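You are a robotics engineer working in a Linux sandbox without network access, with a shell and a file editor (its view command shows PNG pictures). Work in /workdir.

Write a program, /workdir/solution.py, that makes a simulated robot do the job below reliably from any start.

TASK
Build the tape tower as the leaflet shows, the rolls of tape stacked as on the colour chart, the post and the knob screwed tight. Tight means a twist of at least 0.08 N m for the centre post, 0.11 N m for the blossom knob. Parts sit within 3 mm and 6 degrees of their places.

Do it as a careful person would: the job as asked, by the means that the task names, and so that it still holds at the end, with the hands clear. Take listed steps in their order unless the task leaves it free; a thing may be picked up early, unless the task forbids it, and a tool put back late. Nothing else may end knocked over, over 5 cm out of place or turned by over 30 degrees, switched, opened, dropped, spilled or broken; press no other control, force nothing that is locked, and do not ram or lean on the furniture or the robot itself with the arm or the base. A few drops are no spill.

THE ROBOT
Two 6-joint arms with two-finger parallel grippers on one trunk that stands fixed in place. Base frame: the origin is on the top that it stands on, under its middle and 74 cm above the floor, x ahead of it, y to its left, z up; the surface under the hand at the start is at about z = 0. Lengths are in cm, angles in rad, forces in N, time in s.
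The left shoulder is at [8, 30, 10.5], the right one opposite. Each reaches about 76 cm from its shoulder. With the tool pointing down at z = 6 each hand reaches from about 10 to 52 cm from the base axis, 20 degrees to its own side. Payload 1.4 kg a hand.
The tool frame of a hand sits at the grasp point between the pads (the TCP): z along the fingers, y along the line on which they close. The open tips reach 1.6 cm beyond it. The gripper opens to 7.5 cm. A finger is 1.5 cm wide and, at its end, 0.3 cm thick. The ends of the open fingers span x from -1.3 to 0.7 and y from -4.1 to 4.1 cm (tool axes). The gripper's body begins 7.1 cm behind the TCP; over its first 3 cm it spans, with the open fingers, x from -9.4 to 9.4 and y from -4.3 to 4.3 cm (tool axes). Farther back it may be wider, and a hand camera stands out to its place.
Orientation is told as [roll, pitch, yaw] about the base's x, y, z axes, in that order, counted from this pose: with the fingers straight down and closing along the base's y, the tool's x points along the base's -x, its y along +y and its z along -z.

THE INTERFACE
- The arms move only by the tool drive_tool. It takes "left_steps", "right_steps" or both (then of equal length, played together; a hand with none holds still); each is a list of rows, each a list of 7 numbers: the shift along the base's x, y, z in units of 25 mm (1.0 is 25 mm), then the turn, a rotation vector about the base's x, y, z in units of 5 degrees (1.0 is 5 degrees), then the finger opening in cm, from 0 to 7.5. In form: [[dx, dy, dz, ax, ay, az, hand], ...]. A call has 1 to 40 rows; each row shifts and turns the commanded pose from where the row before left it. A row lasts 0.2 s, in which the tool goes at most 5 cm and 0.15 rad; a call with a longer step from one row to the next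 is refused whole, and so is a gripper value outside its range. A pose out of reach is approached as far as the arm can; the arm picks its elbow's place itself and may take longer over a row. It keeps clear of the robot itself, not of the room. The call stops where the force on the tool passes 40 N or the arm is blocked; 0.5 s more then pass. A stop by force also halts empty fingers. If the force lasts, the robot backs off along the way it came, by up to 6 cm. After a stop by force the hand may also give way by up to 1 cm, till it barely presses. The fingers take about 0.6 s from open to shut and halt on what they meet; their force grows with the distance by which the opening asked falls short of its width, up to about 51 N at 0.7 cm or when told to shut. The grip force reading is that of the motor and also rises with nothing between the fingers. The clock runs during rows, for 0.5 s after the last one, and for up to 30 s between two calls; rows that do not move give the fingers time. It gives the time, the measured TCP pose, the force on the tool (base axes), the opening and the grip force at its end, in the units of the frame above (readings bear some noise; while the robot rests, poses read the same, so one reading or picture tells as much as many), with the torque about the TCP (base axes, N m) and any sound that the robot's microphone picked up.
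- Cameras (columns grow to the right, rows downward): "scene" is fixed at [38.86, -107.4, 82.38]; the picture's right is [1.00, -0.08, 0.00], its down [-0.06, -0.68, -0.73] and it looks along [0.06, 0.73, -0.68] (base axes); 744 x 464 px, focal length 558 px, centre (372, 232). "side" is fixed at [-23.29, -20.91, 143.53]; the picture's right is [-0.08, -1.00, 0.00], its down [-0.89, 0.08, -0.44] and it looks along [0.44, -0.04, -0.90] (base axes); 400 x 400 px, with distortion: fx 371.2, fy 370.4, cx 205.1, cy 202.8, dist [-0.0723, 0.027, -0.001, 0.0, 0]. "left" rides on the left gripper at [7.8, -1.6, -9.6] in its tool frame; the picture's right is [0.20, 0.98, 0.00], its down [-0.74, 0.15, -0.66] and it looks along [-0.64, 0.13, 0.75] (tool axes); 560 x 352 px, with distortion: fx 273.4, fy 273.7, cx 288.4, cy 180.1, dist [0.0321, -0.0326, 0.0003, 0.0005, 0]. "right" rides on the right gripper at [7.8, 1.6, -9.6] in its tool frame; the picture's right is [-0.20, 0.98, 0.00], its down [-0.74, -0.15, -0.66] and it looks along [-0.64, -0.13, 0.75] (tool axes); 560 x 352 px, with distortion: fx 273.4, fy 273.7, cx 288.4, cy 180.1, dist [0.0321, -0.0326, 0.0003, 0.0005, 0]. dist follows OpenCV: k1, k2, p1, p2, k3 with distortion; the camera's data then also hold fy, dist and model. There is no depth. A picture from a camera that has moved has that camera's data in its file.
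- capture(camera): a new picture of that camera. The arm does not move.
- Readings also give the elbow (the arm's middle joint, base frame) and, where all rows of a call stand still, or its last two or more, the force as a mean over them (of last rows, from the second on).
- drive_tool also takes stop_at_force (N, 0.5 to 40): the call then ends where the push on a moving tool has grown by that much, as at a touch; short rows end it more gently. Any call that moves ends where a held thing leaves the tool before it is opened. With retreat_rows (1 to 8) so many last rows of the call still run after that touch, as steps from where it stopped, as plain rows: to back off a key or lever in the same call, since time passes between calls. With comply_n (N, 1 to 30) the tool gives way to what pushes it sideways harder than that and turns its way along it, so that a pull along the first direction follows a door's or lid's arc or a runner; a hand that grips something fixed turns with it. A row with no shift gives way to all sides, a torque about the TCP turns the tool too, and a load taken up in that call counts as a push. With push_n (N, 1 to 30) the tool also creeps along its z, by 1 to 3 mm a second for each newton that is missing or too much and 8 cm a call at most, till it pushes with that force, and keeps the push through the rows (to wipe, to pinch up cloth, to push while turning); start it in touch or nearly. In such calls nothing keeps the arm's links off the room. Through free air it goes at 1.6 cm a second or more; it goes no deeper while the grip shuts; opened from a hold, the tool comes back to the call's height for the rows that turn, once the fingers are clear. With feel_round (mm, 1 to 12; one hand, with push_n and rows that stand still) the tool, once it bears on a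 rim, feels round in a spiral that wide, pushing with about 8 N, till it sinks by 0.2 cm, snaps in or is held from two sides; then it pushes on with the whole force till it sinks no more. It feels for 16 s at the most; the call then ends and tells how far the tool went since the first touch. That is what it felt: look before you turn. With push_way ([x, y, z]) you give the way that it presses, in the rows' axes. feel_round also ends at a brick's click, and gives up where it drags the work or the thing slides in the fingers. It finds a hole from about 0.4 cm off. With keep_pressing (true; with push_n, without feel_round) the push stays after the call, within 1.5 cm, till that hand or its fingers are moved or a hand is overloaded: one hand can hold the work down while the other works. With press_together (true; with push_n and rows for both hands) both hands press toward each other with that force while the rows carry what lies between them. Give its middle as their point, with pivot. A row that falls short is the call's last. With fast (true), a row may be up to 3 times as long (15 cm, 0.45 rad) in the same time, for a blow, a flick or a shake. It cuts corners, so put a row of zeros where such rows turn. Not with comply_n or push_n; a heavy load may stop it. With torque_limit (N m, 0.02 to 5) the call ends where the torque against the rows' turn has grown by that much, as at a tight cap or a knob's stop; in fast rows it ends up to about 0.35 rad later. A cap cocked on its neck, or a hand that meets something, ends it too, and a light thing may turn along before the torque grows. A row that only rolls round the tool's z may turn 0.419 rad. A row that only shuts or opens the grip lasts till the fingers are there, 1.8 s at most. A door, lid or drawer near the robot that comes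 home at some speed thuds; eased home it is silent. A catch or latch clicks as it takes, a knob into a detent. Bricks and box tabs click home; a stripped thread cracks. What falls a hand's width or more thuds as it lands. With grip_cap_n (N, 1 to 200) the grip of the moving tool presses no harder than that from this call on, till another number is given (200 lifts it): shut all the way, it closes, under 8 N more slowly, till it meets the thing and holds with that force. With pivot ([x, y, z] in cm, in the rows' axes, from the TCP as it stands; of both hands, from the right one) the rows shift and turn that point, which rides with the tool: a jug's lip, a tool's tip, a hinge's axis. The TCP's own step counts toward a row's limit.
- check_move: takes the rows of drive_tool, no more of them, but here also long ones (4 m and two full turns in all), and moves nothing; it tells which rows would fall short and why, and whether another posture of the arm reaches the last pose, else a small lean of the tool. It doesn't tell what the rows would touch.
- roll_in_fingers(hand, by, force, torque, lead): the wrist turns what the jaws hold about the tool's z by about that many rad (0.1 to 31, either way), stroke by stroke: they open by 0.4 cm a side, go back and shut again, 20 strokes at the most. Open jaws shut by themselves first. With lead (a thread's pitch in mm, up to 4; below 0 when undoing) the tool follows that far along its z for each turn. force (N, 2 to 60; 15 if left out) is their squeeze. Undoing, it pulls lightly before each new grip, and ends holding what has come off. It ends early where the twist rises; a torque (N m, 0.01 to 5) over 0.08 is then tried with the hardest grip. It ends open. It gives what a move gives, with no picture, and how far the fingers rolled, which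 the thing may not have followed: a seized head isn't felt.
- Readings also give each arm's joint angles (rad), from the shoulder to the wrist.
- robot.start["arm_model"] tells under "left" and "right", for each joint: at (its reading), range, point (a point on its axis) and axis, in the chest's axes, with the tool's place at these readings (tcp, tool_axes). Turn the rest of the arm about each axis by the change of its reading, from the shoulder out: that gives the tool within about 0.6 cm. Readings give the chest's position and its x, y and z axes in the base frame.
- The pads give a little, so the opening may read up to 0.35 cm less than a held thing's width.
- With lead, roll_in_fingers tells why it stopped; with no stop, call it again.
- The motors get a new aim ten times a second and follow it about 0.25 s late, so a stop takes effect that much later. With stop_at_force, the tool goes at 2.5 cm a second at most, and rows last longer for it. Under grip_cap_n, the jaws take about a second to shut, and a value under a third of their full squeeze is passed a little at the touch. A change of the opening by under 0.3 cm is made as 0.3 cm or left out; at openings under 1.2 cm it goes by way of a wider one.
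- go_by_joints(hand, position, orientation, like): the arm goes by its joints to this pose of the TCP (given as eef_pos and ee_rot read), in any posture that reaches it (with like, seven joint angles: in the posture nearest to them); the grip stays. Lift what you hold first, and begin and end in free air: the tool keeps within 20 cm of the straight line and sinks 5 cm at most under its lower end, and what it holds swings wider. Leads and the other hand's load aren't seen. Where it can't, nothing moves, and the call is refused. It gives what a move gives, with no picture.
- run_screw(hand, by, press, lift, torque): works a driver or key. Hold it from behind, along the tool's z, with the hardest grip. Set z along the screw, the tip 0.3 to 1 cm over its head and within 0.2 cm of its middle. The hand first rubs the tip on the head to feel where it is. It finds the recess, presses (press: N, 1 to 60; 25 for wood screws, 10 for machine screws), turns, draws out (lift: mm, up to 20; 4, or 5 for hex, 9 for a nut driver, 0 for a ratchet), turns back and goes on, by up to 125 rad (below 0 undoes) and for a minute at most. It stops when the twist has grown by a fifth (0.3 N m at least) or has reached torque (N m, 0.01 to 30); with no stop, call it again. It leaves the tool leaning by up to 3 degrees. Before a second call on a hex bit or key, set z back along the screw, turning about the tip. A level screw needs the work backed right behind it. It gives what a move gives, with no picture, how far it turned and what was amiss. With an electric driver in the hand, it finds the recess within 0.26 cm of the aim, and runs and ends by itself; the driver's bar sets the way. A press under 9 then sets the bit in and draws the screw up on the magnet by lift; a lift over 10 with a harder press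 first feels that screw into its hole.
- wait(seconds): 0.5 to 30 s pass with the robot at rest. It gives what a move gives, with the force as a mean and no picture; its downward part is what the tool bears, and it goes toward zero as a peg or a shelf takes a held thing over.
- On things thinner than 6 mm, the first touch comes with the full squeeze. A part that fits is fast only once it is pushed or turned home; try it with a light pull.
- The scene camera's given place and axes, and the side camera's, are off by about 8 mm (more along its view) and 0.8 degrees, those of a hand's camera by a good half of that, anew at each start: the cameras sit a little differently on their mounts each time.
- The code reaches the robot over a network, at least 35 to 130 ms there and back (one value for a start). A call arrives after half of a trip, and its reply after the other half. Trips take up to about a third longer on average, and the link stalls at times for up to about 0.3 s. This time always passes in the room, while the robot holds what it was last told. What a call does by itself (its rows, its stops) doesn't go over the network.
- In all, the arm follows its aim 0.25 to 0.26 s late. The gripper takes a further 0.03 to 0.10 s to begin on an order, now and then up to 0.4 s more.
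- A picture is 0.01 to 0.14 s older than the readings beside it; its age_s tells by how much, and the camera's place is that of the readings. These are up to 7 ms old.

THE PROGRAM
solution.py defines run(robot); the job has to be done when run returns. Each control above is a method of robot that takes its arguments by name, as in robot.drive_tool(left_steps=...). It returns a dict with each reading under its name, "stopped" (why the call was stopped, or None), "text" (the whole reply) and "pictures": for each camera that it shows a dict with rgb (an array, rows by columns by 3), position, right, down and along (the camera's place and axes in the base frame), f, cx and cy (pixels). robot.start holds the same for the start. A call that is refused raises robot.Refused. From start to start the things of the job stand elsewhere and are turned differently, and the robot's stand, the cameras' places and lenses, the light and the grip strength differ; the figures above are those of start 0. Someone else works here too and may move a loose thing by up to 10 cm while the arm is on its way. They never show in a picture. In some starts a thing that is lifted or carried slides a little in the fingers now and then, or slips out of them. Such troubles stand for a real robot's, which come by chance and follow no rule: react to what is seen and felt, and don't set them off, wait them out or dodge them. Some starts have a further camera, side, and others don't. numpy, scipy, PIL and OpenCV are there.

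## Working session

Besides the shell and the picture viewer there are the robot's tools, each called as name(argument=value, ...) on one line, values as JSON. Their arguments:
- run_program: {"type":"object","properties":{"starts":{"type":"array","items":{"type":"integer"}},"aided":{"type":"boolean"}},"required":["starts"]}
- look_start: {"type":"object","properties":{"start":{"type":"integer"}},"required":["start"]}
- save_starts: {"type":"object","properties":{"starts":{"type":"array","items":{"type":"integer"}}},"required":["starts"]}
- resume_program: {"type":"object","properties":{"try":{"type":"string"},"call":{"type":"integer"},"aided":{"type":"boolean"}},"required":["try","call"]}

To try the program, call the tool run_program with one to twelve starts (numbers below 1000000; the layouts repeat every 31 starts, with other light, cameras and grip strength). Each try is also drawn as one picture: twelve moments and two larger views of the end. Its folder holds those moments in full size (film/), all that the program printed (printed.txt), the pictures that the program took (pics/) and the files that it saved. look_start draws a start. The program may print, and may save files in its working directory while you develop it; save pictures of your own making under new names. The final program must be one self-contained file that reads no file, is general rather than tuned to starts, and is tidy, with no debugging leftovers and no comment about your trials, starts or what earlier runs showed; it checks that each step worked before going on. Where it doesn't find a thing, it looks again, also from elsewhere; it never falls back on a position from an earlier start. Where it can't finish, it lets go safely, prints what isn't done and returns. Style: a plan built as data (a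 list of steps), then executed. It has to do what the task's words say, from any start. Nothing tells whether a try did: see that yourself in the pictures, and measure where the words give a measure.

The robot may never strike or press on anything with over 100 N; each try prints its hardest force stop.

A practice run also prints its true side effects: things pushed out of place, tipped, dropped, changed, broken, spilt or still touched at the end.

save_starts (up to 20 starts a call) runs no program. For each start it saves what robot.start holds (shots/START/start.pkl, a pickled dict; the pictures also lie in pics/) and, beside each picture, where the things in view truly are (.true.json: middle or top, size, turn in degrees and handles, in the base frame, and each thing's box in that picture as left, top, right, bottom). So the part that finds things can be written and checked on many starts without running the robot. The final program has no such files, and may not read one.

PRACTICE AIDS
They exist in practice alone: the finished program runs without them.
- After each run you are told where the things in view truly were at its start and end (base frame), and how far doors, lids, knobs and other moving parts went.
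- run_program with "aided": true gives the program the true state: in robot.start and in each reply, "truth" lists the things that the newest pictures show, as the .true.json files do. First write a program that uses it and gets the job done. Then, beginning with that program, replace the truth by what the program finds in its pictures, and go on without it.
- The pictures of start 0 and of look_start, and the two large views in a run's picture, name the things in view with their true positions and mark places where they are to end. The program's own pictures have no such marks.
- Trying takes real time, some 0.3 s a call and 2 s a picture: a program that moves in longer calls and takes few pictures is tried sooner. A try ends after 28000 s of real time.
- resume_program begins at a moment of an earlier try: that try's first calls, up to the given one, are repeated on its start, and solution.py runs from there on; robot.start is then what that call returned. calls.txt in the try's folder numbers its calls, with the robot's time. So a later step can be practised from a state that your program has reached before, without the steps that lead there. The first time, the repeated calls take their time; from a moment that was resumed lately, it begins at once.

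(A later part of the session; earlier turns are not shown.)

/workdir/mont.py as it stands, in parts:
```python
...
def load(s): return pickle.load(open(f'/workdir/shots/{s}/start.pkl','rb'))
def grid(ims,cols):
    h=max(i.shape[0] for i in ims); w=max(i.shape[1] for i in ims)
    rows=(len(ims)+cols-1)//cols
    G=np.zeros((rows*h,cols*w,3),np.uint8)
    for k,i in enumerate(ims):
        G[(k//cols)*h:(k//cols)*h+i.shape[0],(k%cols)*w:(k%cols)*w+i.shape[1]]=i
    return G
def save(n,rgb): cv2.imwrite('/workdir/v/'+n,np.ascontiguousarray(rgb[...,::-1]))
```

```bash
cd /workdir && ls && cat src/p1_base.py && cat dev.py
```

```text
__pycache__
build.sh
cal13.pkl
dev.py
exp1.py
exp2.py
exp3.py
exp4.py
exp5.py
exp6.py
exp7.py
exp8.py
exp9.py
kin.py
main.py
mont.py
pics
runs
shots
solution.py
src
start0
t1.py
v
vis0.py
"""Builds the tape tower: centre post, spindles, rolls, top plate and blossom knob.

The arm nearest to the parts does the work. It first looks round with its hand
camera, which tells both where the parts are and how far its own readings are
off. It then works through a plan, looking before every grip and after every
step. Lengths are in cm, angles in rad, forces in N and twists in N m.
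"""
import itertools
import math
from collections import namedtuple
from dataclasses import dataclass, field

import cv2
import numpy as np
from scipy.optimize import least_squares, linear_sum_assignment
from scipy.spatial.transform import Rotation

DEG = math.pi / 180
UP = np.array([0.0, 0.0, 1.0])
FINGERS_DOWN = np.diag([-1.0, 1.0, -1.0])

# Sizes of the parts.
BASE_RADIUS, BASE_TOP = 7.8, 2.0
PEG_CIRCLE, PEG_RADIUS, PEG_TOP, STUD_TOP = 4.8, 0.47, 3.35, 3.2
POST_RADIUS, SHOULDER, ROD_TOP = 0.92, 6.7, 9.7
SPINDLE_RADIUS, PIN_TOP = 1.32, 7.5
ROLL_RADIUS, ROLL_BORE, ROLL_HEIGHT = 2.03, 1.5, 1.5
PLATE_THICKNESS, PLATE_CORNER, HUB_RADIUS, HUB_TOP = 0.5, 1.7, 1.45, 2.0
KNOB_RADIUS, KNOB_HEIGHT = 1.65, 2.1


class Trouble(Exception):
    """Something did not go as it should; the step may be tried again."""


# ---------------------------------------------------------------- geometry

def turn(vector):
    return cv2.Rodrigues(np.asarray(vector, float))[0]


def turn_vector(matrix):
    return Rotation.from_matrix(matrix).as_rotvec()


def turn_x(angle):
    c, s = math.cos(angle), math.sin(angle)
    return np.array([[1, 0, 0], [0, c, -s], [0, s, c]])


def turn_y(angle):
    c, s = math.cos(angle), math.sin(angle)
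    return np.array([[c, 0, s], [0, 1, 0], [-s, 0, c]])


def turn_z(angle):
    c, s = math.cos(angle), math.sin(angle)
    return np.array([[c, -s, 0], [s, c, 0], [0, 0, 1]])


def squared(matrix):
    u, _, v = np.linalg.svd(matrix)
    return u @ v


def heading(angle):
    return np.array([math.cos(angle), math.sin(angle), 0.0])


def bearing(vector):
    return math.atan2(vector[1], vector[0])


def wrapped(angle, period=2 * math.pi):
    return (angle + period / 2) % period - period / 2


def length(vector):
    return float(np.linalg.norm(vector))


def apart(a, b):
    """Distance between two places, seen from above."""
    return math.hypot(a[0] - b[0], a[1] - b[1])


def circle(count):
    angles = np.linspace(0, 2 * math.pi, count, endpoint=False)
    return np.stack([np.cos(angles), np.sin(angles), 0 * angles], 1)


def tool_axes(yaw, tilt, roll=0.0):
    """Fingers pointing down, leaned by tilt toward the bearing yaw, then rolled."""
    return turn_z(yaw) @ turn_y(-tilt) @ FINGERS_DOWN @ turn_z(roll)


class Pose:
    """A place and three axes (the columns of a matrix)."""

    def __init__(self, at=(0, 0, 0), axes=None):
        self.at = np.array(at, float)
        self.axes = np.eye(3) if axes is None else axes

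    def __matmul__(self, other):
        return Pose(self.place(other.at), self.axes @ other.axes)

    def place(self, points):
        return np.asarray(points) @ self.axes.T + self.at

    def inverse(self):
        return Pose(-self.at @ self.axes, self.axes.T)

    def shifted(self, shift):
        return Pose(self.at + shift, self.axes)

    def turned(self, vector, pivot=None):
        pivot = self.at if pivot is None else pivot
        matrix = turn(vector)
        return Pose(pivot + matrix @ (self.at - pivot), matrix @ self.axes)

    def to(self, other):
        """The shift and the turn that lead to another pose."""
        return other.at - self.at, turn_vector(other.axes @ self.axes.T)

    @property
    def yaw(self):
        return bearing(self.axes[:, 0])

    @property
    def lean(self):
        return math.acos(np.clip(self.axes[2, 2], -1, 1))


def upright(at, yaw=0.0):
    return Pose(at, turn_z(yaw))


def straight(start, end, step=1.0):
    """Poses along the straight way from one pose to another, without the first."""
    shift, spin = start.to(end)
    count = max(1, math.ceil(max(length(shift) / step, length(spin) / (0.04 * step))))
    return [start.turned(spin * k / count).shifted(shift * k / count) for k in range(1, count + 1)]


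# -------------------------------------------------------------- kinematics

class Linkage:
    """Closed-form kinematics of one arm, with the errors of its readings.

    errors: zero offsets of joints 2 to 6, sag of joints 2 to 4 under the arm's
    weight, two tilts of the foot and its height.
    """

    ERROR_SPREAD = np.array([1.5 * DEG, 1.5 * DEG, 3 * DEG, 3 * DEG, 4 * DEG,
                             0.5 * DEG, 0.5 * DEG, 0.5 * DEG, 1.5 * DEG, 1.5 * DEG, 0.6])

    def __init__(self, model, chest):
        joints = [k for k, (low, high) in enumerate(model["range"]) if high > low]
        points = np.array(model["point"])[joints] + chest
        axes = np.array(model["axis"])[joints]
        tool = Pose(np.array(model["tcp"]) + chest, squared(np.array(model["tool_axes"]).T))
        wrist = points[4] + axes[4] * ((points[5] - points[4]) @ axes[4])
        self.foot = points[0] * [1, 1, 0]
        self.shoulder = (apart(points[1], points[0]), points[1][2])
        self.links = [length(b - a) for a, b in zip(points[1:4], [points[2], points[3], wrist])]
        self.hand = (tool.at - wrist) @ tool.axes
        self.errors = np.zeros(len(self.ERROR_SPREAD))
        now = self.angles(tool)
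        side, frame = heading(now[0] + 90 * DEG), turn_z(now[0]) @ turn_y(now[1:4].sum())
        sense = np.sign((axes * [UP, side, side, side, frame[:, 0], tool.axes[:, 2]]).sum(1))
        room = np.array(model["range"])[joints] - np.array(model["at"])[joints, None]
        self.limits = np.sort(now[:, None] + sense[:, None] * room)

    def angles(self, tool):
        """Joint angles of the ideal arm for a tool pose; None where it is too far."""
        upper, fore, neck = self.links
        wrist = tool.at - tool.axes @ self.hand - self.foot
        swing = bearing(wrist)
        local = turn_z(-swing) @ tool.axes
        pitch = math.atan2(local[0, 2], local[2, 2]) % (2 * math.pi)
        out = math.hypot(wrist[0], wrist[1]) - self.shoulder[0] - neck * math.sin(pitch)
        up = wrist[2] - self.shoulder[1] - neck * math.cos(pitch)
        cosine = (out ** 2 + up ** 2 - upper ** 2 - fore ** 2) / (2 * upper * fore)
        if abs(cosine) > 1.02:
            return None
        elbow = math.acos(np.clip(cosine, -1, 1))
        lift = math.atan2(out, up) - math.atan2(fore * math.sin(elbow), upper + fore * math.cos(elbow))
        return np.array([swing, lift, elbow, pitch - lift - elbow,
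                         -math.asin(np.clip(local[1, 2], -1, 1)), math.atan2(local[1, 0], local[1, 1])])

    def chain(self, angles):
        """Shoulder, elbow, end of the forearm and wrist of the ideal arm."""
        out = heading(angles[0])
        points = [self.foot + out * self.shoulder[0] + UP * self.shoulder[1]]
        for link, pitch in zip(self.links, np.cumsum(angles[1:4])):
            points.append(points[-1] + link * (out * math.sin(pitch) + UP * math.cos(pitch)))
        return points

    def tool(self, angles):
        axes = turn_z(angles[0]) @ turn_y(angles[1:4].sum()) @ turn_x(angles[4]) @ turn_z(angles[5])
        return Pose(self.chain(angles)[-1] + axes @ self.hand, axes)

    def _offsets(self, angles, errors):
        levers = np.sin(np.cumsum(angles[1:4]))
        loads = np.array([levers @ [1.0, 0.7, 0.3], levers @ [0, 0.7, 0.3], levers[2]])
        return np.r_[0, errors[:3] + errors[5:8] * loads, errors[3:5]]

    def _footing(self, errors):
        return Pose().turned([errors[8], errors[9], 0], self.foot).shifted(UP * errors[10])

    def true_pose(self, angles, errors=None):
        """Where the tool truly is when the joints read these angles."""
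        errors = self.errors if errors is None else errors
        return self._footing(errors) @ self.tool(angles + self._offsets(angles, errors))

    def solve(self, tool, margin=2 * DEG):
        """The joint readings that truly bring the tool to a pose; None if out of range."""
        angles = self.angles(self._footing(self.errors).inverse() @ tool)
        if angles is None:
            return None
        angles = angles - self._offsets(angles, self.errors)
        inside = (angles > self.limits[:, 0] + margin) & (angles < self.limits[:, 1] - margin)
        return angles if inside.all() and angles[2] > 4 * DEG + margin else None

import numpy as np, pickle, sys
from kin import *
class Dev:
    def __init__(s,robot,hand):
        s.r=robot; s.h=hand; s.last=robot.start; s.log=[]
        s.K=Kin(robot.start['arm_model'][hand],np.array([0,0,10.5])) if 'arm_model' in robot.start else None
        s.cp,s.cR=s.read(); s.w=7.5; s.o=np.array([6,30 if hand=='left' else -30,0.])
    def read(s): return np.array(s.last[s.h+'_eef_pos']),rpy(s.last[s.h+'_ee_rot'])
    def rows(s,p,R,step=3.0,rs=0.12):
        d=p-s.cp; w=logR(R@s.cR.T); n=int(max(1,np.ceil(np.linalg.norm(d)/step),np.ceil(np.linalg.norm(w)/rs)))
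        return [[*(d/n/2.5),*(w/n/np.radians(5)),s.w] for _ in range(n)]
    def go(s,p,R,step=3.0,rest=0,**k):
        p=np.array(p,float)
        rows=s.rows(p,R,step)+[[0]*6+[s.w]]*rest
        for i in range(0,len(rows),40):
            s.last=s.r.drive_tool(**{s.h+'_steps':[[float(x) for x in r] for r in rows[i:i+40]]},**k)
        s.cp,s.cR=p,R; s.show('go')
        return s.last
    def show(s,tag):
        a,b=s.read(); L=s.last
        print(tag,'t',L['time'],'cmd',s.cp.round(2),'err',(a-s.cp).round(2),np.degrees(logR(b@s.cR.T)).round(1),'F',L[s.h+'_force'],'w',L[s.h+'_width'],L[s.h+'_finger_force'],L['stopped'],list(L.get('pictures',{})))
    def cap(s,cam=None,tag=''):
        c=s.r.capture(camera=cam or s.h); c=dict(c); c['last']={k:v for k,v in s.last.items() if k!='pictures'}; c['cmd']=(s.cp,s.cR); c['tag']=tag
        s.log.append(c); return c
    def save(s): pickle.dump(s.log,open('log.pkl','wb'))
    def pol(s,r,az,z): return s.o+[r*np.cos(az),r*np.sin(az),z]
```

```bash
cd /workdir && cat src/p2_vision.py && cat t1.py && cat mont.py && cat kin.py && cat solution.py
```

```text
# ------------------------------------------------------------------ vision

# A picture is split into three layers, all of which count from the table's own
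# colour: brightness, warmth (red over blue) and pinkness (both over green).
BRIGHT, WARM, PINK = np.eye(3)
TIP = np.array([0.55, 0.1, 1.35])  # the fingertip's corner that faces the camera
Edges = namedtuple("Edges", "points along outward colour")
Fit = namedtuple("Fit", "pose share count")


def finger_pieces(opening):
    """Convex pieces, in tool axes, that cover both fingers and their rail."""
    half = opening / 2
    sections = [(1.55, -0.7, 0.3), (-1.4, -2.8, 0.75), (-4.7, -5.2, 2.7), (-7.0, -8.0, 2.7)]
    corners = [[(x, half + y, z) for x in (0.6, back) for y in (0, thick)] for z, back, thick in sections]
    pieces = [np.array(a + b) * [1, side, 1] for a, b in zip(corners, corners[1:]) for side in (-1, 1)]
    rail = itertools.product((0.6, -9.0), (-half - 2.6, half + 2.6), (-6.3, -8.5))
    return pieces + [np.array(list(rail))]


class View:
    """A picture, and the pose that its camera is taken to have had."""

    def __init__(self, picture):
        self.rgb = cv2.GaussianBlur(picture["rgb"].astype(np.float32), (0, 0), 0.6)
        self.focal = np.array([picture["f"], picture.get("fy", picture["f"])])
        self.centre = np.array([picture["cx"], picture["cy"]]) - 0.5
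        self.dist = np.array(picture.get("dist", np.zeros(5)), float)
        axes = squared(np.stack([picture["right"], picture["down"], picture["along"]], 1))
        self.given = self.pose = Pose(picture["position"], axes)
        self.angles = None
        self.opening = 0.0
        self.layers = None

    def develop(self, table, blind=()):
        """Work out the layers; blind lists convex bodies (camera axes) to leave out."""
        r, g, b = np.moveaxis(self.rgb / np.float32(table), 2, 0)
        self.layers = np.stack([(r + g + b) / 3, r - b, (r + b) / 2 - g], 2)
        mask = np.zeros(r.shape, np.uint8)
        for body in blind:
            cv2.fillConvexPoly(mask, cv2.convexHull(self.project(body, Pose()).round().astype(np.int32)), 1)
        self.layers[cv2.dilate(mask, np.ones((5, 5), np.uint8)) > 0] = np.nan

    def project(self, points, pose=None):
        pose = pose or self.pose
        local = (points - pose.at) @ pose.axes
        depth = np.maximum(local[..., 2], 1e-3)
        x, y = local[..., 0] / depth, local[..., 1] / depth
        k1, k2, p1, p2 = self.dist[:4]
        rr = np.minimum(x * x + y * y, 2.0)
        gain = 1 + rr * (k1 + k2 * rr)
        bent = [x * gain + 2 * p1 * x * y + p2 * (rr + 2 * x * x),
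                y * gain + 2 * p2 * x * y + p1 * (rr + 2 * y * y)]
        return np.clip(np.stack(bent, -1) * self.focal + self.centre, -5000, 5000)

    def sample(self, pixels, image=None):
        """Values at these pixels; NaN outside the picture and behind the fingers."""
        image = self.layers if image is None else image
        flat = pixels.reshape(-1, 2).astype(np.float32)
        grid = np.pad(flat, ((0, 512 - len(flat) % 512), (0, 0))).reshape(-1, 512, 2)
        values = cv2.remap(image, grid, None, cv2.INTER_LINEAR,
                           borderMode=cv2.BORDER_CONSTANT, borderValue=[np.nan] * 4)
        return values.reshape(-1, *image.shape[2:])[:len(flat)].reshape(pixels.shape[:-1] + image.shape[2:])

    def tones(self, points):
        """The layers at places in the room, made independent of how much light falls there."""
        values = self.sample(self.project(points))
        level = np.maximum(values[..., :1], 0) + 0.1
        return np.concatenate([np.log(level), values[..., 1:] / level], -1)

    def grain(self, points):
        """How many cm of the table one pixel covers at these places, at worst."""
        rays = points - self.pose.at
        distance = np.linalg.norm(rays, axis=-1)
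        return distance ** 2 / np.maximum(-rays[..., 2], 1e-3) / self.focal[0]

    def sees(self, points):
        return np.isfinite(self.sample(self.project(np.asarray(points, float)))[..., 0])


# Outlines. Each gives the edges of a part, in its own axes, as seen from a place.
# The colour of an edge is the mix of layers that is higher on its inner side.

def rim(eye, radius, height, colour, half=0, at=(0, 0, 0), count=32):
    """A level circle; half = 1 keeps the side near the eye, -1 the far side."""
    outward, toward = circle(count), (eye - at) * [1, 1, 0]
    if half:
        outward = outward[half * (outward @ toward - radius) > 0.12 * length(toward)]
    return Edges(at + outward * radius + UP * height, np.cross(UP, outward), outward,
                 np.tile(colour, (len(outward), 1)))


def flanks(eye, radius, low, high, colour, at=(0, 0, 0), count=10):
    """The two straight sides of an upright cylinder."""
    spread = math.acos(min(1, radius / max(apart(eye, at), 1e-6)))
    outward = np.repeat([heading(bearing(eye - at) + s * spread) for s in (-1, 1)], count, 0)
    heights = np.tile(np.linspace(low, high, count), 2)
    return Edges(at + outward * radius + UP * heights[:, None], np.tile(UP, (2 * count, 1)), outward,
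                 np.tile(colour, (2 * count, 1)))


def border(points, colour):
    """A closed level line that runs anticlockwise."""
    along = np.roll(points, -1, 0) - np.roll(points, 1, 0)
    along /= np.linalg.norm(along, axis=1, keepdims=True)
    return Edges(points, along, np.cross(along, UP), np.tile(colour, (len(points), 1)))


def joined(*edges):
    return Edges(*map(np.concatenate, zip(*edges)))


def peg_place(index):
    """Place of a peg on the base, or of a hole in the plate; the first lies along x."""
    return PEG_CIRCLE * heading(index * 120 * DEG)


def ring_outline(eye):
    return rim(eye, ROLL_BORE - 0.04, ROLL_HEIGHT, -0.6 * BRIGHT, count=40)


def roll_outline(eye, tone):
    colour = tone * [0.25, 1, 1] / max(length(tone * [0.25, 1, 1]), 1e-6)
    return joined(ring_outline(eye), rim(eye, ROLL_RADIUS, ROLL_HEIGHT, colour, -1),
                  rim(eye, ROLL_RADIUS, 0.03, colour, 1), flanks(eye, ROLL_RADIUS, 0.4, 1.1, colour, count=3))


def spindle_outline(eye):
    return joined(flanks(eye, SPINDLE_RADIUS, 0.4, 6.0, WARM, count=14), rim(eye, SPINDLE_RADIUS, 0.1, WARM, 1),
                  rim(eye, SPINDLE_RADIUS, 6.32, WARM, -1, count=20))


def post_outline(eye):
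    return joined(flanks(eye, POST_RADIUS, 0.4, 6.3, WARM, count=14), rim(eye, POST_RADIUS, 0.07, WARM, 1),
                  rim(eye, POST_RADIUS, SHOULDER - 0.07, WARM, -1, count=20))


def peg_outline(eye, at=(0, 0, 0)):
    return joined(rim(eye, PEG_RADIUS, PEG_TOP - 0.03, WARM, -1, at, 20),
                  rim(eye, PEG_RADIUS, BASE_TOP + 0.08, WARM, 1, at, 20),
                  flanks(eye, PEG_RADIUS, BASE_TOP + 0.3, PEG_TOP - 0.3, WARM, at, 4))


def base_outline(eye, pegs=(0, 1, 2)):
    return joined(rim(eye, BASE_RADIUS - 0.03, BASE_TOP - 0.06, 0.15 * BRIGHT - WARM, -1, count=72),
                  rim(eye, BASE_RADIUS, 0.2, 0.15 * BRIGHT - WARM, 1, count=36),
                  *(peg_outline(eye, peg_place(k)) for k in pegs))


def plate_outline(eye):
    corners = [[peg_place(k) + PLATE_CORNER * heading((k * 120 + a) * DEG) for a in range(-60, 61, 20)]
               for k in range(3)]
    line = np.concatenate([np.r_[corners[k], np.linspace(corners[k][-1], corners[(k + 1) % 3][0], 12)[1:-1]]
                           for k in range(3)])
    edge = border(line, 1.5 * PINK)
    edge.points[:, 2] = np.where(((eye - line) * edge.outward).sum(1) > 0, 0.02, PLATE_THICKNESS - 0.02)
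    holes = [rim(eye, 0.4, PLATE_THICKNESS, -0.6 * BRIGHT, 0, peg_place(k), 12) for k in range(3)]
    return joined(edge, *holes, rim(eye, 0.29, HUB_TOP, -0.6 * BRIGHT, count=12))


def knob_outline(eye):
    return rim(eye, 0.34, KNOB_HEIGHT, 1.5 * PINK, count=20)


def hidden(eye, points, posts):
    """Which points lie behind one of these upright cylinders (x, y, radius, foot, top)."""
    covered = np.zeros(len(points), bool)
    rays = eye - points
    for x, y, radius, foot, top in posts:
        offset = points[:, :2] - (x, y)
        a, b = (rays[:, :2] ** 2).sum(1) + 1e-9, (offset * rays[:, :2]).sum(1)
        reach = b * b - a * ((offset ** 2).sum(1) - (radius + 0.15) ** 2)
        root = np.sqrt(np.maximum(reach, 0))
        enter, leave = np.maximum((-b - root) / a, 0.01), np.minimum((-b + root) / a, 1)
        ends = np.sort([points[:, 2] + rays[:, 2] * enter, points[:, 2] + rays[:, 2] * leave], 0)
        covered |= (reach > 0) & (leave > enter) & (ends[0] < top + 0.1) & (ends[1] > foot)
    return covered


def trace(view, pose, outline, reach, posts):
    """Seek an outline's edges within reach pixels of where a pose puts them."""
    edges = outline(pose.inverse().place(view.pose.at))
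    points = pose.place(edges.points)
    pixels = view.project(points)
    along = view.project(pose.place(edges.points + 0.01 * edges.along)) - pixels
    along /= np.linalg.norm(along, axis=1, keepdims=True) + 1e-12
    normal = along[:, ::-1] * [1, -1]
    normal *= np.sign(((view.project(pose.place(edges.points + 0.01 * edges.outward)) - pixels) * normal)
                      .sum(1, keepdims=True))
    steps = np.arange(-reach - 1, reach + 1.01, 0.5)
    line = pixels[:, None] + steps[:, None] * normal[:, None]
    values = sum(view.sample(line + side * along[:, None]) for side in (-0.8, 0, 0.8)) / 3
    seen = np.isfinite(values[:, np.abs(steps) <= 2, 0]).all(1) & ~hidden(view.pose.at, points, posts)
    level = np.fmax(np.fmax.reduce(values[..., 0], 1), 0.3)
    profile = (values * edges.colour[:, None]).sum(2) / level[:, None]
    fall = np.nan_to_num(profile[:, :-2] - profile[:, 2:])
    steps, rows = steps[1:-1], np.arange(len(points))
    best = np.argmax((fall * np.exp(-0.4 * (steps / reach) ** 2))[:, 1:-1], 1) + 1
    before, peak, after = (fall[rows, best + k] for k in (-1, 0, 1))
    between = np.clip(0.5 * (before - after) / np.minimum(before - 2 * peak + after, -1e-6), -1, 1)
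    found = pixels + (steps[best] + 0.5 * between)[:, None] * normal
    keep = seen & (peak > 0.028) & (peak >= np.maximum(before, after))
    return edges.points[keep], found[keep], normal[keep], int(seen.sum())


def fit(views, pose, outline, spread, posts=(), reaches=(6, 4, 2.5, 2), start=None):
    """Fit an outline to the edges in some views.

    spread tells how far the pose may be off: three shifts and three turns.
    The answer holds the share of the visible outline that lies on an edge.
    """
    spread = np.maximum(spread, 1e-5)
    prior, pose = pose, start or pose
    misses, seen = np.zeros(0), 0
    for reach in reaches:
        traces = [(view, *trace(view, pose, outline, reach, posts)) for view in views]
        seen = sum(t[4] for t in traces)
        for scale in (reach / 2, reach / 4, reach / 4):
            slopes, misses = [], []
            for view, points, found, normal, _ in traces:
                placed = pose.place(points)
                pixels = view.project(placed)
                slope = np.stack([((view.project(placed + 1e-3 * axis) - pixels) * normal).sum(1) / 1e-3
                                  for axis in np.eye(3)], 1)
                slopes.append(np.c_[slope, np.cross(placed - pose.at, slope)])
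                misses.append(((found - pixels) * normal).sum(1))
            slopes, misses = np.concatenate(slopes), np.concatenate(misses)
            weights = 1 / (1 + (misses / scale) ** 2) ** 2
            step = np.linalg.solve(slopes.T @ (slopes * weights[:, None]) + np.diag(spread ** -2.0),
                                   slopes.T @ (weights * misses) + np.concatenate(pose.to(prior)) / spread ** 2)
            pose = pose.turned(step[3:]).shifted(step[:3])
    count = int((np.abs(misses) < 0.9).sum())
    return Fit(pose, count / max(seen, 1), count)


def freedom(level=0.0, height=0.0, lean=0.0, yaw=0.0):
    return np.array([level, level, height, lean, lean, yaw])


# Finding parts. Every place on the table is scored by how much it looks like a part.

def table_grid(view, step, height, coarsest):
    """A level grid round the camera's footprint, and which of its points show well."""
    x, y = np.meshgrid(np.arange(-16, 96, step), np.arange(-100, 100, step), indexing="ij")
    points = np.stack([x, y, np.full(x.shape, height)], -1)
    rough = points[::8, ::8]
    shown = view.sees(rough) & (view.grain(rough) < coarsest)
    if not shown.any():
        return points[:8, :8], np.zeros((8, 8), bool)
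    rows, columns = (np.flatnonzero(shown.any(axis)) * 8 for axis in (1, 0))
    points = points[max(rows[0] - 16, 0):rows[-1] + 16, max(columns[0] - 16, 0):columns[-1] + 16]
    return points, view.grain(points) < coarsest


def peaks(score, least, width):
    highest = cv2.dilate(score, np.ones((width, width), np.uint8))
    found = sorted(zip(*np.nonzero((score >= highest) & (score > least))), key=lambda k: -score[k])
    return found[:24]


def ring_places(view):
    """Places where a bright card core rings a darker hole."""
    step = 0.14
    points, good = table_grid(view, step, ROLL_HEIGHT, 0.6)
    bright = np.ascontiguousarray(view.tones(points)[..., 0], np.float32)
    dy, dx = (np.nan_to_num(cv2.Sobel(bright, cv2.CV_32F, *order)) / (8 * step) for order in ((1, 0), (0, 1)))
    score = np.zeros(bright.shape, np.float32)
    for x, y, _ in circle(16):
        rise = np.clip((dx * x + dy * y - 0.7 * np.abs(dx * y - dy * x)) / 0.7, 0, 1).astype(np.float32)
        moves = (np.float32([[1, 0, -r * y / step], [0, 1, -r * x / step]]) for r in (1.2, 1.35, 1.5, 1.65))
        score += np.maximum.reduce([cv2.warpAffine(rise, move, rise.shape[::-1]) for move in moves]) / 16
    return [points[k] * [1, 1, 0] for k in peaks(cv2.GaussianBlur(score, (0, 0), 1) * good, 0.42, 19)]


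def contrast_places(view, pairs, gate, step=0.3, least=0.45):
    """Places where pairs of points differ in colour as a part's would.

    Points are (toward the camera, sideways, up). A pair is (inner, outer, colour);
    gate is (height, colour), which must be above 1 at the part's middle.
    """
    points, good = table_grid(view, step, 0.0, 0.8)
    good &= np.nan_to_num(view.tones(points + UP * gate[0]) @ gate[1]) > 1
    places = points[good]
    toward = (view.pose.at - places) * [1, 1, 0]
    toward /= np.linalg.norm(toward, axis=1, keepdims=True) + 1e-9
    frames = np.stack([toward, np.cross(UP, toward), np.tile(UP, (len(places), 1))], 1)
    score = np.zeros(good.shape, np.float32)
    for inner, outer, colour in pairs:
        difference = view.tones(places + inner @ frames) - view.tones(places + outer @ frames)
        score[good] += np.clip(np.nan_to_num(difference @ colour), -0.5, 1) / len(pairs)
    return [points[k] for k in peaks(cv2.GaussianBlur(score, (0, 0), 0.7), least, int(2.4 / step) | 1)]


def column_pairs(radius, colour):
    pairs = [((0, side * (radius - 0.35), z), (0, side * (radius + 0.45), z))
             for side in (-1, 1) for z in (0.7, 2.0, 3.3, 4.6, 5.9)]
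    pairs += [((radius, y, 0.7), (radius + 0.7, y, 0)) for y in (-0.4, 0, 0.4)]
    pairs += [((radius, y, 5.7), (-radius - 0.5, 1.6 * y, 7.2)) for y in (-0.5, 0.5)]
    return [(np.array(a), np.array(b), colour) for a, b in pairs]


def disc_pairs(inner, outer, colour, count=12):
    """Pairs between two level circles, each given as (radius, height)."""
    return [(way * inner[0] + UP * inner[1], way * outer[0] + UP * outer[1], colour) for way in circle(count)]


def best_yaw(view, at, radius, height, colour):
    """The yaw at which three marks on a circle show the most of a colour."""
    ring = circle(90)
    tones = np.stack([view.tones(at + ring * r + UP * height) @ colour for r in radius + np.array([-0.3, 0, 0.3])])
    tones = np.where(np.isfinite(tones), tones, np.nanmedian(np.r_[tones.ravel(), 0]))
    folded = tones.sum(0).reshape(3, 30).sum(0)
    return bearing(ring[np.argmax(folded + np.roll(folded, 1) + np.roll(folded, -1))])


def first_guesses(view, kind):
    """Rough poses of all that looks like a part of this kind."""
    if kind == "roll":
        return [upright(at) for at in ring_places(view)]
    if kind == "spindle":
        return [upright(at) for at in contrast_places(view, column_pairs(SPINDLE_RADIUS, WARM / 0.2), (3.3, WARM / 0.08))]
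    if kind == "post":
        return [upright(at) for at in contrast_places(view, column_pairs(POST_RADIUS, WARM / 0.5), (3.3, WARM / 0.35), 0.25)]
    if kind == "knob":
        pairs = (disc_pairs((0.1, KNOB_HEIGHT), (0.85, KNOB_HEIGHT), PINK / 0.15 - BRIGHT)
                 + disc_pairs((0.9, KNOB_HEIGHT), (2.5, 1.0), BRIGHT / 0.5 - WARM / 0.25))
        return [upright(at) for at in contrast_places(view, pairs, (KNOB_HEIGHT, PINK / 0.05), 0.15, 0.6)]
    if kind == "plate":
        pairs = disc_pairs((3.2, PLATE_THICKNESS), (7.3, 0.3), PINK / 0.15, 18)
        return [upright(at, best_yaw(view, at, 5.5, PLATE_THICKNESS, PINK))
                for at in contrast_places(view, pairs, (PLATE_THICKNESS, PINK / 0.08))]
    pairs = disc_pairs((BASE_RADIUS - 0.7, BASE_TOP), (BASE_RADIUS + 1.3, 1.0), BRIGHT / 1.5 - WARM / 0.16, 24)
    return [upright(at, best_yaw(view, at, PEG_CIRCLE, BASE_TOP + 0.7, WARM))
            for at in contrast_places(view, pairs, (BASE_TOP, -WARM / 0.01), 0.4, 0.42)]


def tape_tone(view, pose):
    """The colour of a roll's tape, as layers counted from the table round it."""
    tape = view.sample(view.project(pose.place(circle(36) * 1.86 + UP * ROLL_HEIGHT)), view.rgb)
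    round_it = np.concatenate([circle(24) * radius for radius in (3.4, 4.2)]) + pose.at * [1, 1, 0]
    table = view.sample(view.project(round_it), view.rgb)[view.sees(round_it)]
    tape = tape[view.sees(pose.place(circle(36) * 1.86 + UP * ROLL_HEIGHT))]
    if len(tape) < 8 or len(table) < 8:
        return None, None
    table = np.median(table, 0)
    r, g, b = np.log((np.median(tape, 0) + 12) / (table + 12))
    return np.array([(r + g + b) / 3, r - b, (r + b) / 2 - g]), table


def fingertips(views):
    """Pixels of the two open fingertips, which stay put while the background changes."""
    grey = np.percentile([view.rgb.mean(2) for view in views], 70, axis=0).astype(np.float32)
    rows, columns = grey.shape
    fine = cv2.resize(grey, None, fx=4, fy=4, interpolation=cv2.INTER_CUBIC)
    dark = fine < (np.percentile(grey[rows // 2:], 20) + np.median(grey[rows // 4:rows // 2])) / 2
    _, labels = cv2.connectedComponents(dark.astype(np.uint8))
    y, x = np.nonzero(np.isin(labels, labels[-8][dark[-8]]))
    tips = []
    for side in (x < 2 * columns + 40, x >= 2 * columns + 40):
        top = y[side].min()
        tips.append((x[side & (y <= top + 6)].mean(), top - 0.5))
    return (np.array(tips) + 0.5) / 4 - 0.5

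from main import *
from mont import *
import time
np.set_printoptions(precision=2,suppress=True,linewidth=200)
d=load(13); K=Linkage(d['arm_model']['right'],np.array(d['chest position'])); print(K.links,K.hand,K.limits.T,K.shoulder)
print(Linkage(d['arm_model']['left'],np.array(d['chest position'])).limits.T)
C=pickle.load(open('cal13.pkl','rb')); VS=[]
for p,R,t,tcp,Rt,w in C:
    V=View(p); V.pose=Pose(t,R); V.w=w; VS.append(V)
tips=fingertips(VS[1:12]); print(tips)
mount=Pose([7.84,1.62,-9.71],squared(np.array([[-0.2033, -0.7385, -0.6429], [0.9791, -0.1533, -0.1335], [-0.0, -0.6566, 0.7542]])))
r=least_squares(lambda x:(VS[0].project((TIP+[0,3.755,0])*[[1,-1,1],[1,1,1]],mount.shifted(x))-tips).ravel(),np.zeros(3)); print(r.x,r.fun); mount=mount.shifted(r.x)
O=dict(roll=ring_outline,spindle=spindle_outline,post=post_outline,knob=knob_outline,plate=plate_outline,base=base_outline)
for i in (3,4,13,18,21,33,35,52,61):
    V=VS[i]; V.develop([188,175,152],[mount.inverse().place(b) for b in finger_pieces(V.w)]); print('view',i)
    for k in O:
        t=time.time(); G=first_guesses(V,k); t1=time.time()
        F=[fit([V],g,O[k],freedom(1,0,0,0.2 if k in('plate','base') else 0)) for g in G]
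        print('  ',k,round(t1-t,2),round(time.time()-t1,2),[(f.pose.at[:2].round(2).tolist(),round(f.share,2),f.count) for f in F])
import sys,pickle,cv2,numpy as np
def load(s): return pickle.load(open(f'/workdir/shots/{s}/start.pkl','rb'))
def grid(ims,cols):
    h=max(i.shape[0] for i in ims); w=max(i.shape[1] for i in ims)
    rows=(len(ims)+cols-1)//cols
    G=np.zeros((rows*h,cols*w,3),np.uint8)
    for k,i in enumerate(ims):
        G[(k//cols)*h:(k//cols)*h+i.shape[0],(k%cols)*w:(k%cols)*w+i.shape[1]]=i
    return G
def save(n,rgb): cv2.imwrite('/workdir/v/'+n,np.ascontiguousarray(rgb[...,::-1]))
import numpy as np, pickle, json
from scipy.spatial.transform import Rotation as Rot
def truth(s):
    T={}
    d=pickle.load(open(f'/workdir/shots/{s}/start.pkl','rb'))
    for c in d['pictures']:
        for t in json.load(open(f'/workdir/shots/{s}/pics/000_{c}.true.json'))['things']:
            T[(t['name'],tuple(t['centre']))]=t
    return list(T.values())

def rv(v): return Rot.from_rotvec(v).as_matrix()
def logR(R): return Rot.from_matrix(R).as_rotvec()
DOWN=np.diag([-1.,1,-1])
def rpy(r): return Rot.from_euler('xyz',r).as_matrix()@DOWN
class Kin:
    def __init__(s,m,chest):
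        k=[0,1,3,4,5,6]
        s.q0=np.array(m['at'])[k]; s.lim=np.array(m['range'])[k]
        s.pt=np.array(m['point'])[k]+chest; ax=np.array(m['axis'])[k]; s.ax=ax/np.linalg.norm(ax,axis=1)[:,None]
        s.tcp=np.array(m['tcp'])+chest
        U,_,V=np.linalg.svd(np.array(m['tool_axes']).T); s.R0=U@V
    def fk(s,q,full=False):
        R=np.eye(3); t=np.zeros(3); P=[];A=[]
        for i in range(6):
            P.append(R@s.pt[i]+t); A.append(R@s.ax[i])
            Ri=rv(s.ax[i]*(q[i]-s.q0[i])); t=t+R@(s.pt[i]-Ri@s.pt[i]); R=R@Ri
        if full: return R@s.tcp+t,R@s.R0,np.array(P),np.array(A)
        return R@s.tcp+t,R@s.R0
    def ik(s,p,R,q=None):
        q=s.q0.copy() if q is None else np.array(q,float)
        for it in range(100):
            pp,RR,P,A=s.fk(q,True)
            e=np.r_[p-pp,20*logR(R@RR.T)]
            if np.abs(e).max()<1e-3: break
            J=np.vstack([np.cross(A,pp-P).T,20*A.T])
            dq=np.linalg.solve(J.T@J+0.3*np.eye(6),J.T@e); dq*=min(1,0.3/np.abs(dq).max())
            q=np.clip(q+dq,s.lim[:,0],s.lim[:,1])
        return q,np.linalg.norm(e)
def pose(az,tilt,roll=0):
    return rv([0,0,az])@rv([0,-tilt,0])@DOWN@rv([0,0,roll])
import sys; sys.path.insert(0,'/workdir')
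from dev import *
def run(robot):
    np.set_printoptions(suppress=True,linewidth=200)
    D=Dev(robot,'right'); rad=np.radians
    def at(x,y,z,t,ro=0,w=None):
        if w is not None: D.w=w
        az=np.arctan2(y+30,x-6); D.go([x,y,z],rv([0,0,rad(ro)])@pose(az,rad(t)),rest=3); D.cap()
    at(30,-50,16,10); at(25,-28,16,5); at(18,-15,15,0); at(13,-12,14,0); at(11,-8,14,0)
    at(11,-8,9,0); at(11,-8,6,0);at(12,-6,4,10); at(12,-7,6,0,-30); at(12,-7,6,0,30); at(13,-12,14,0)
    at(25,-26,14,0)
    for w in (6,4.1,2.7,2,0,7.5): at(25,-26,14,0,0,w)
    at(35,-25,14,0); at(38,-24,8,0); at(38,-24,8,0,40); at(38,-24,8,0,-40); at(40,-24,6,15); at(40,-24,14,10)
    at(47,-28,14,15); at(47,-28,14,15,-40); at(47,-28,14,15,30); at(52,-26,12,30); at(60,-33,12,40); at(62,-33,7,42); at(60,-33,12,40)
    at(40,-15,14,15);at(37,-8,12,10); at(36,-8,10,10); at(37,-8,10,25); at(35,-12,16,15)
    D.cap('scene'); D.save()
```

View /workdir/start0/pics/000_scene.png

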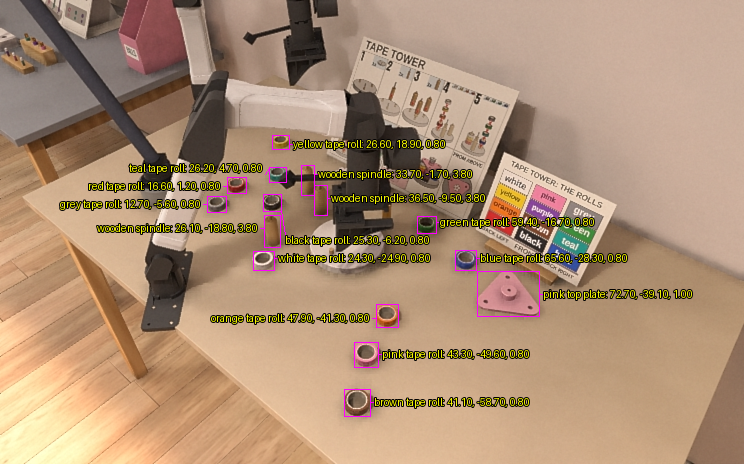

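```bash
cd /workdir && ls runs runs/005_start13 runs/005_start13/film v | head -120; python3 -c "
from mont import *
ims=[load(s)['pictures']['scene']['rgb'] for s in (13,9,18,3)]
save('a.png',grid(ims,2))"
```

```text
runs:
003_start13
004_start13
005_start13

runs/005_start13:
calls.txt
film
film.png
log.pkl
pics
printed.txt
solution.py

runs/005_start13/film:
00_0s.png
01_5s.png
02_18s.png
03_24s.png
04_30s.png
05_37s.png
06_50s.png
07_56s.png
08_61s.png
09_67s.png
10_77s.png
11_77s.png

v:
a.png
b.png
c.png
d.png
e.png
f.png
```

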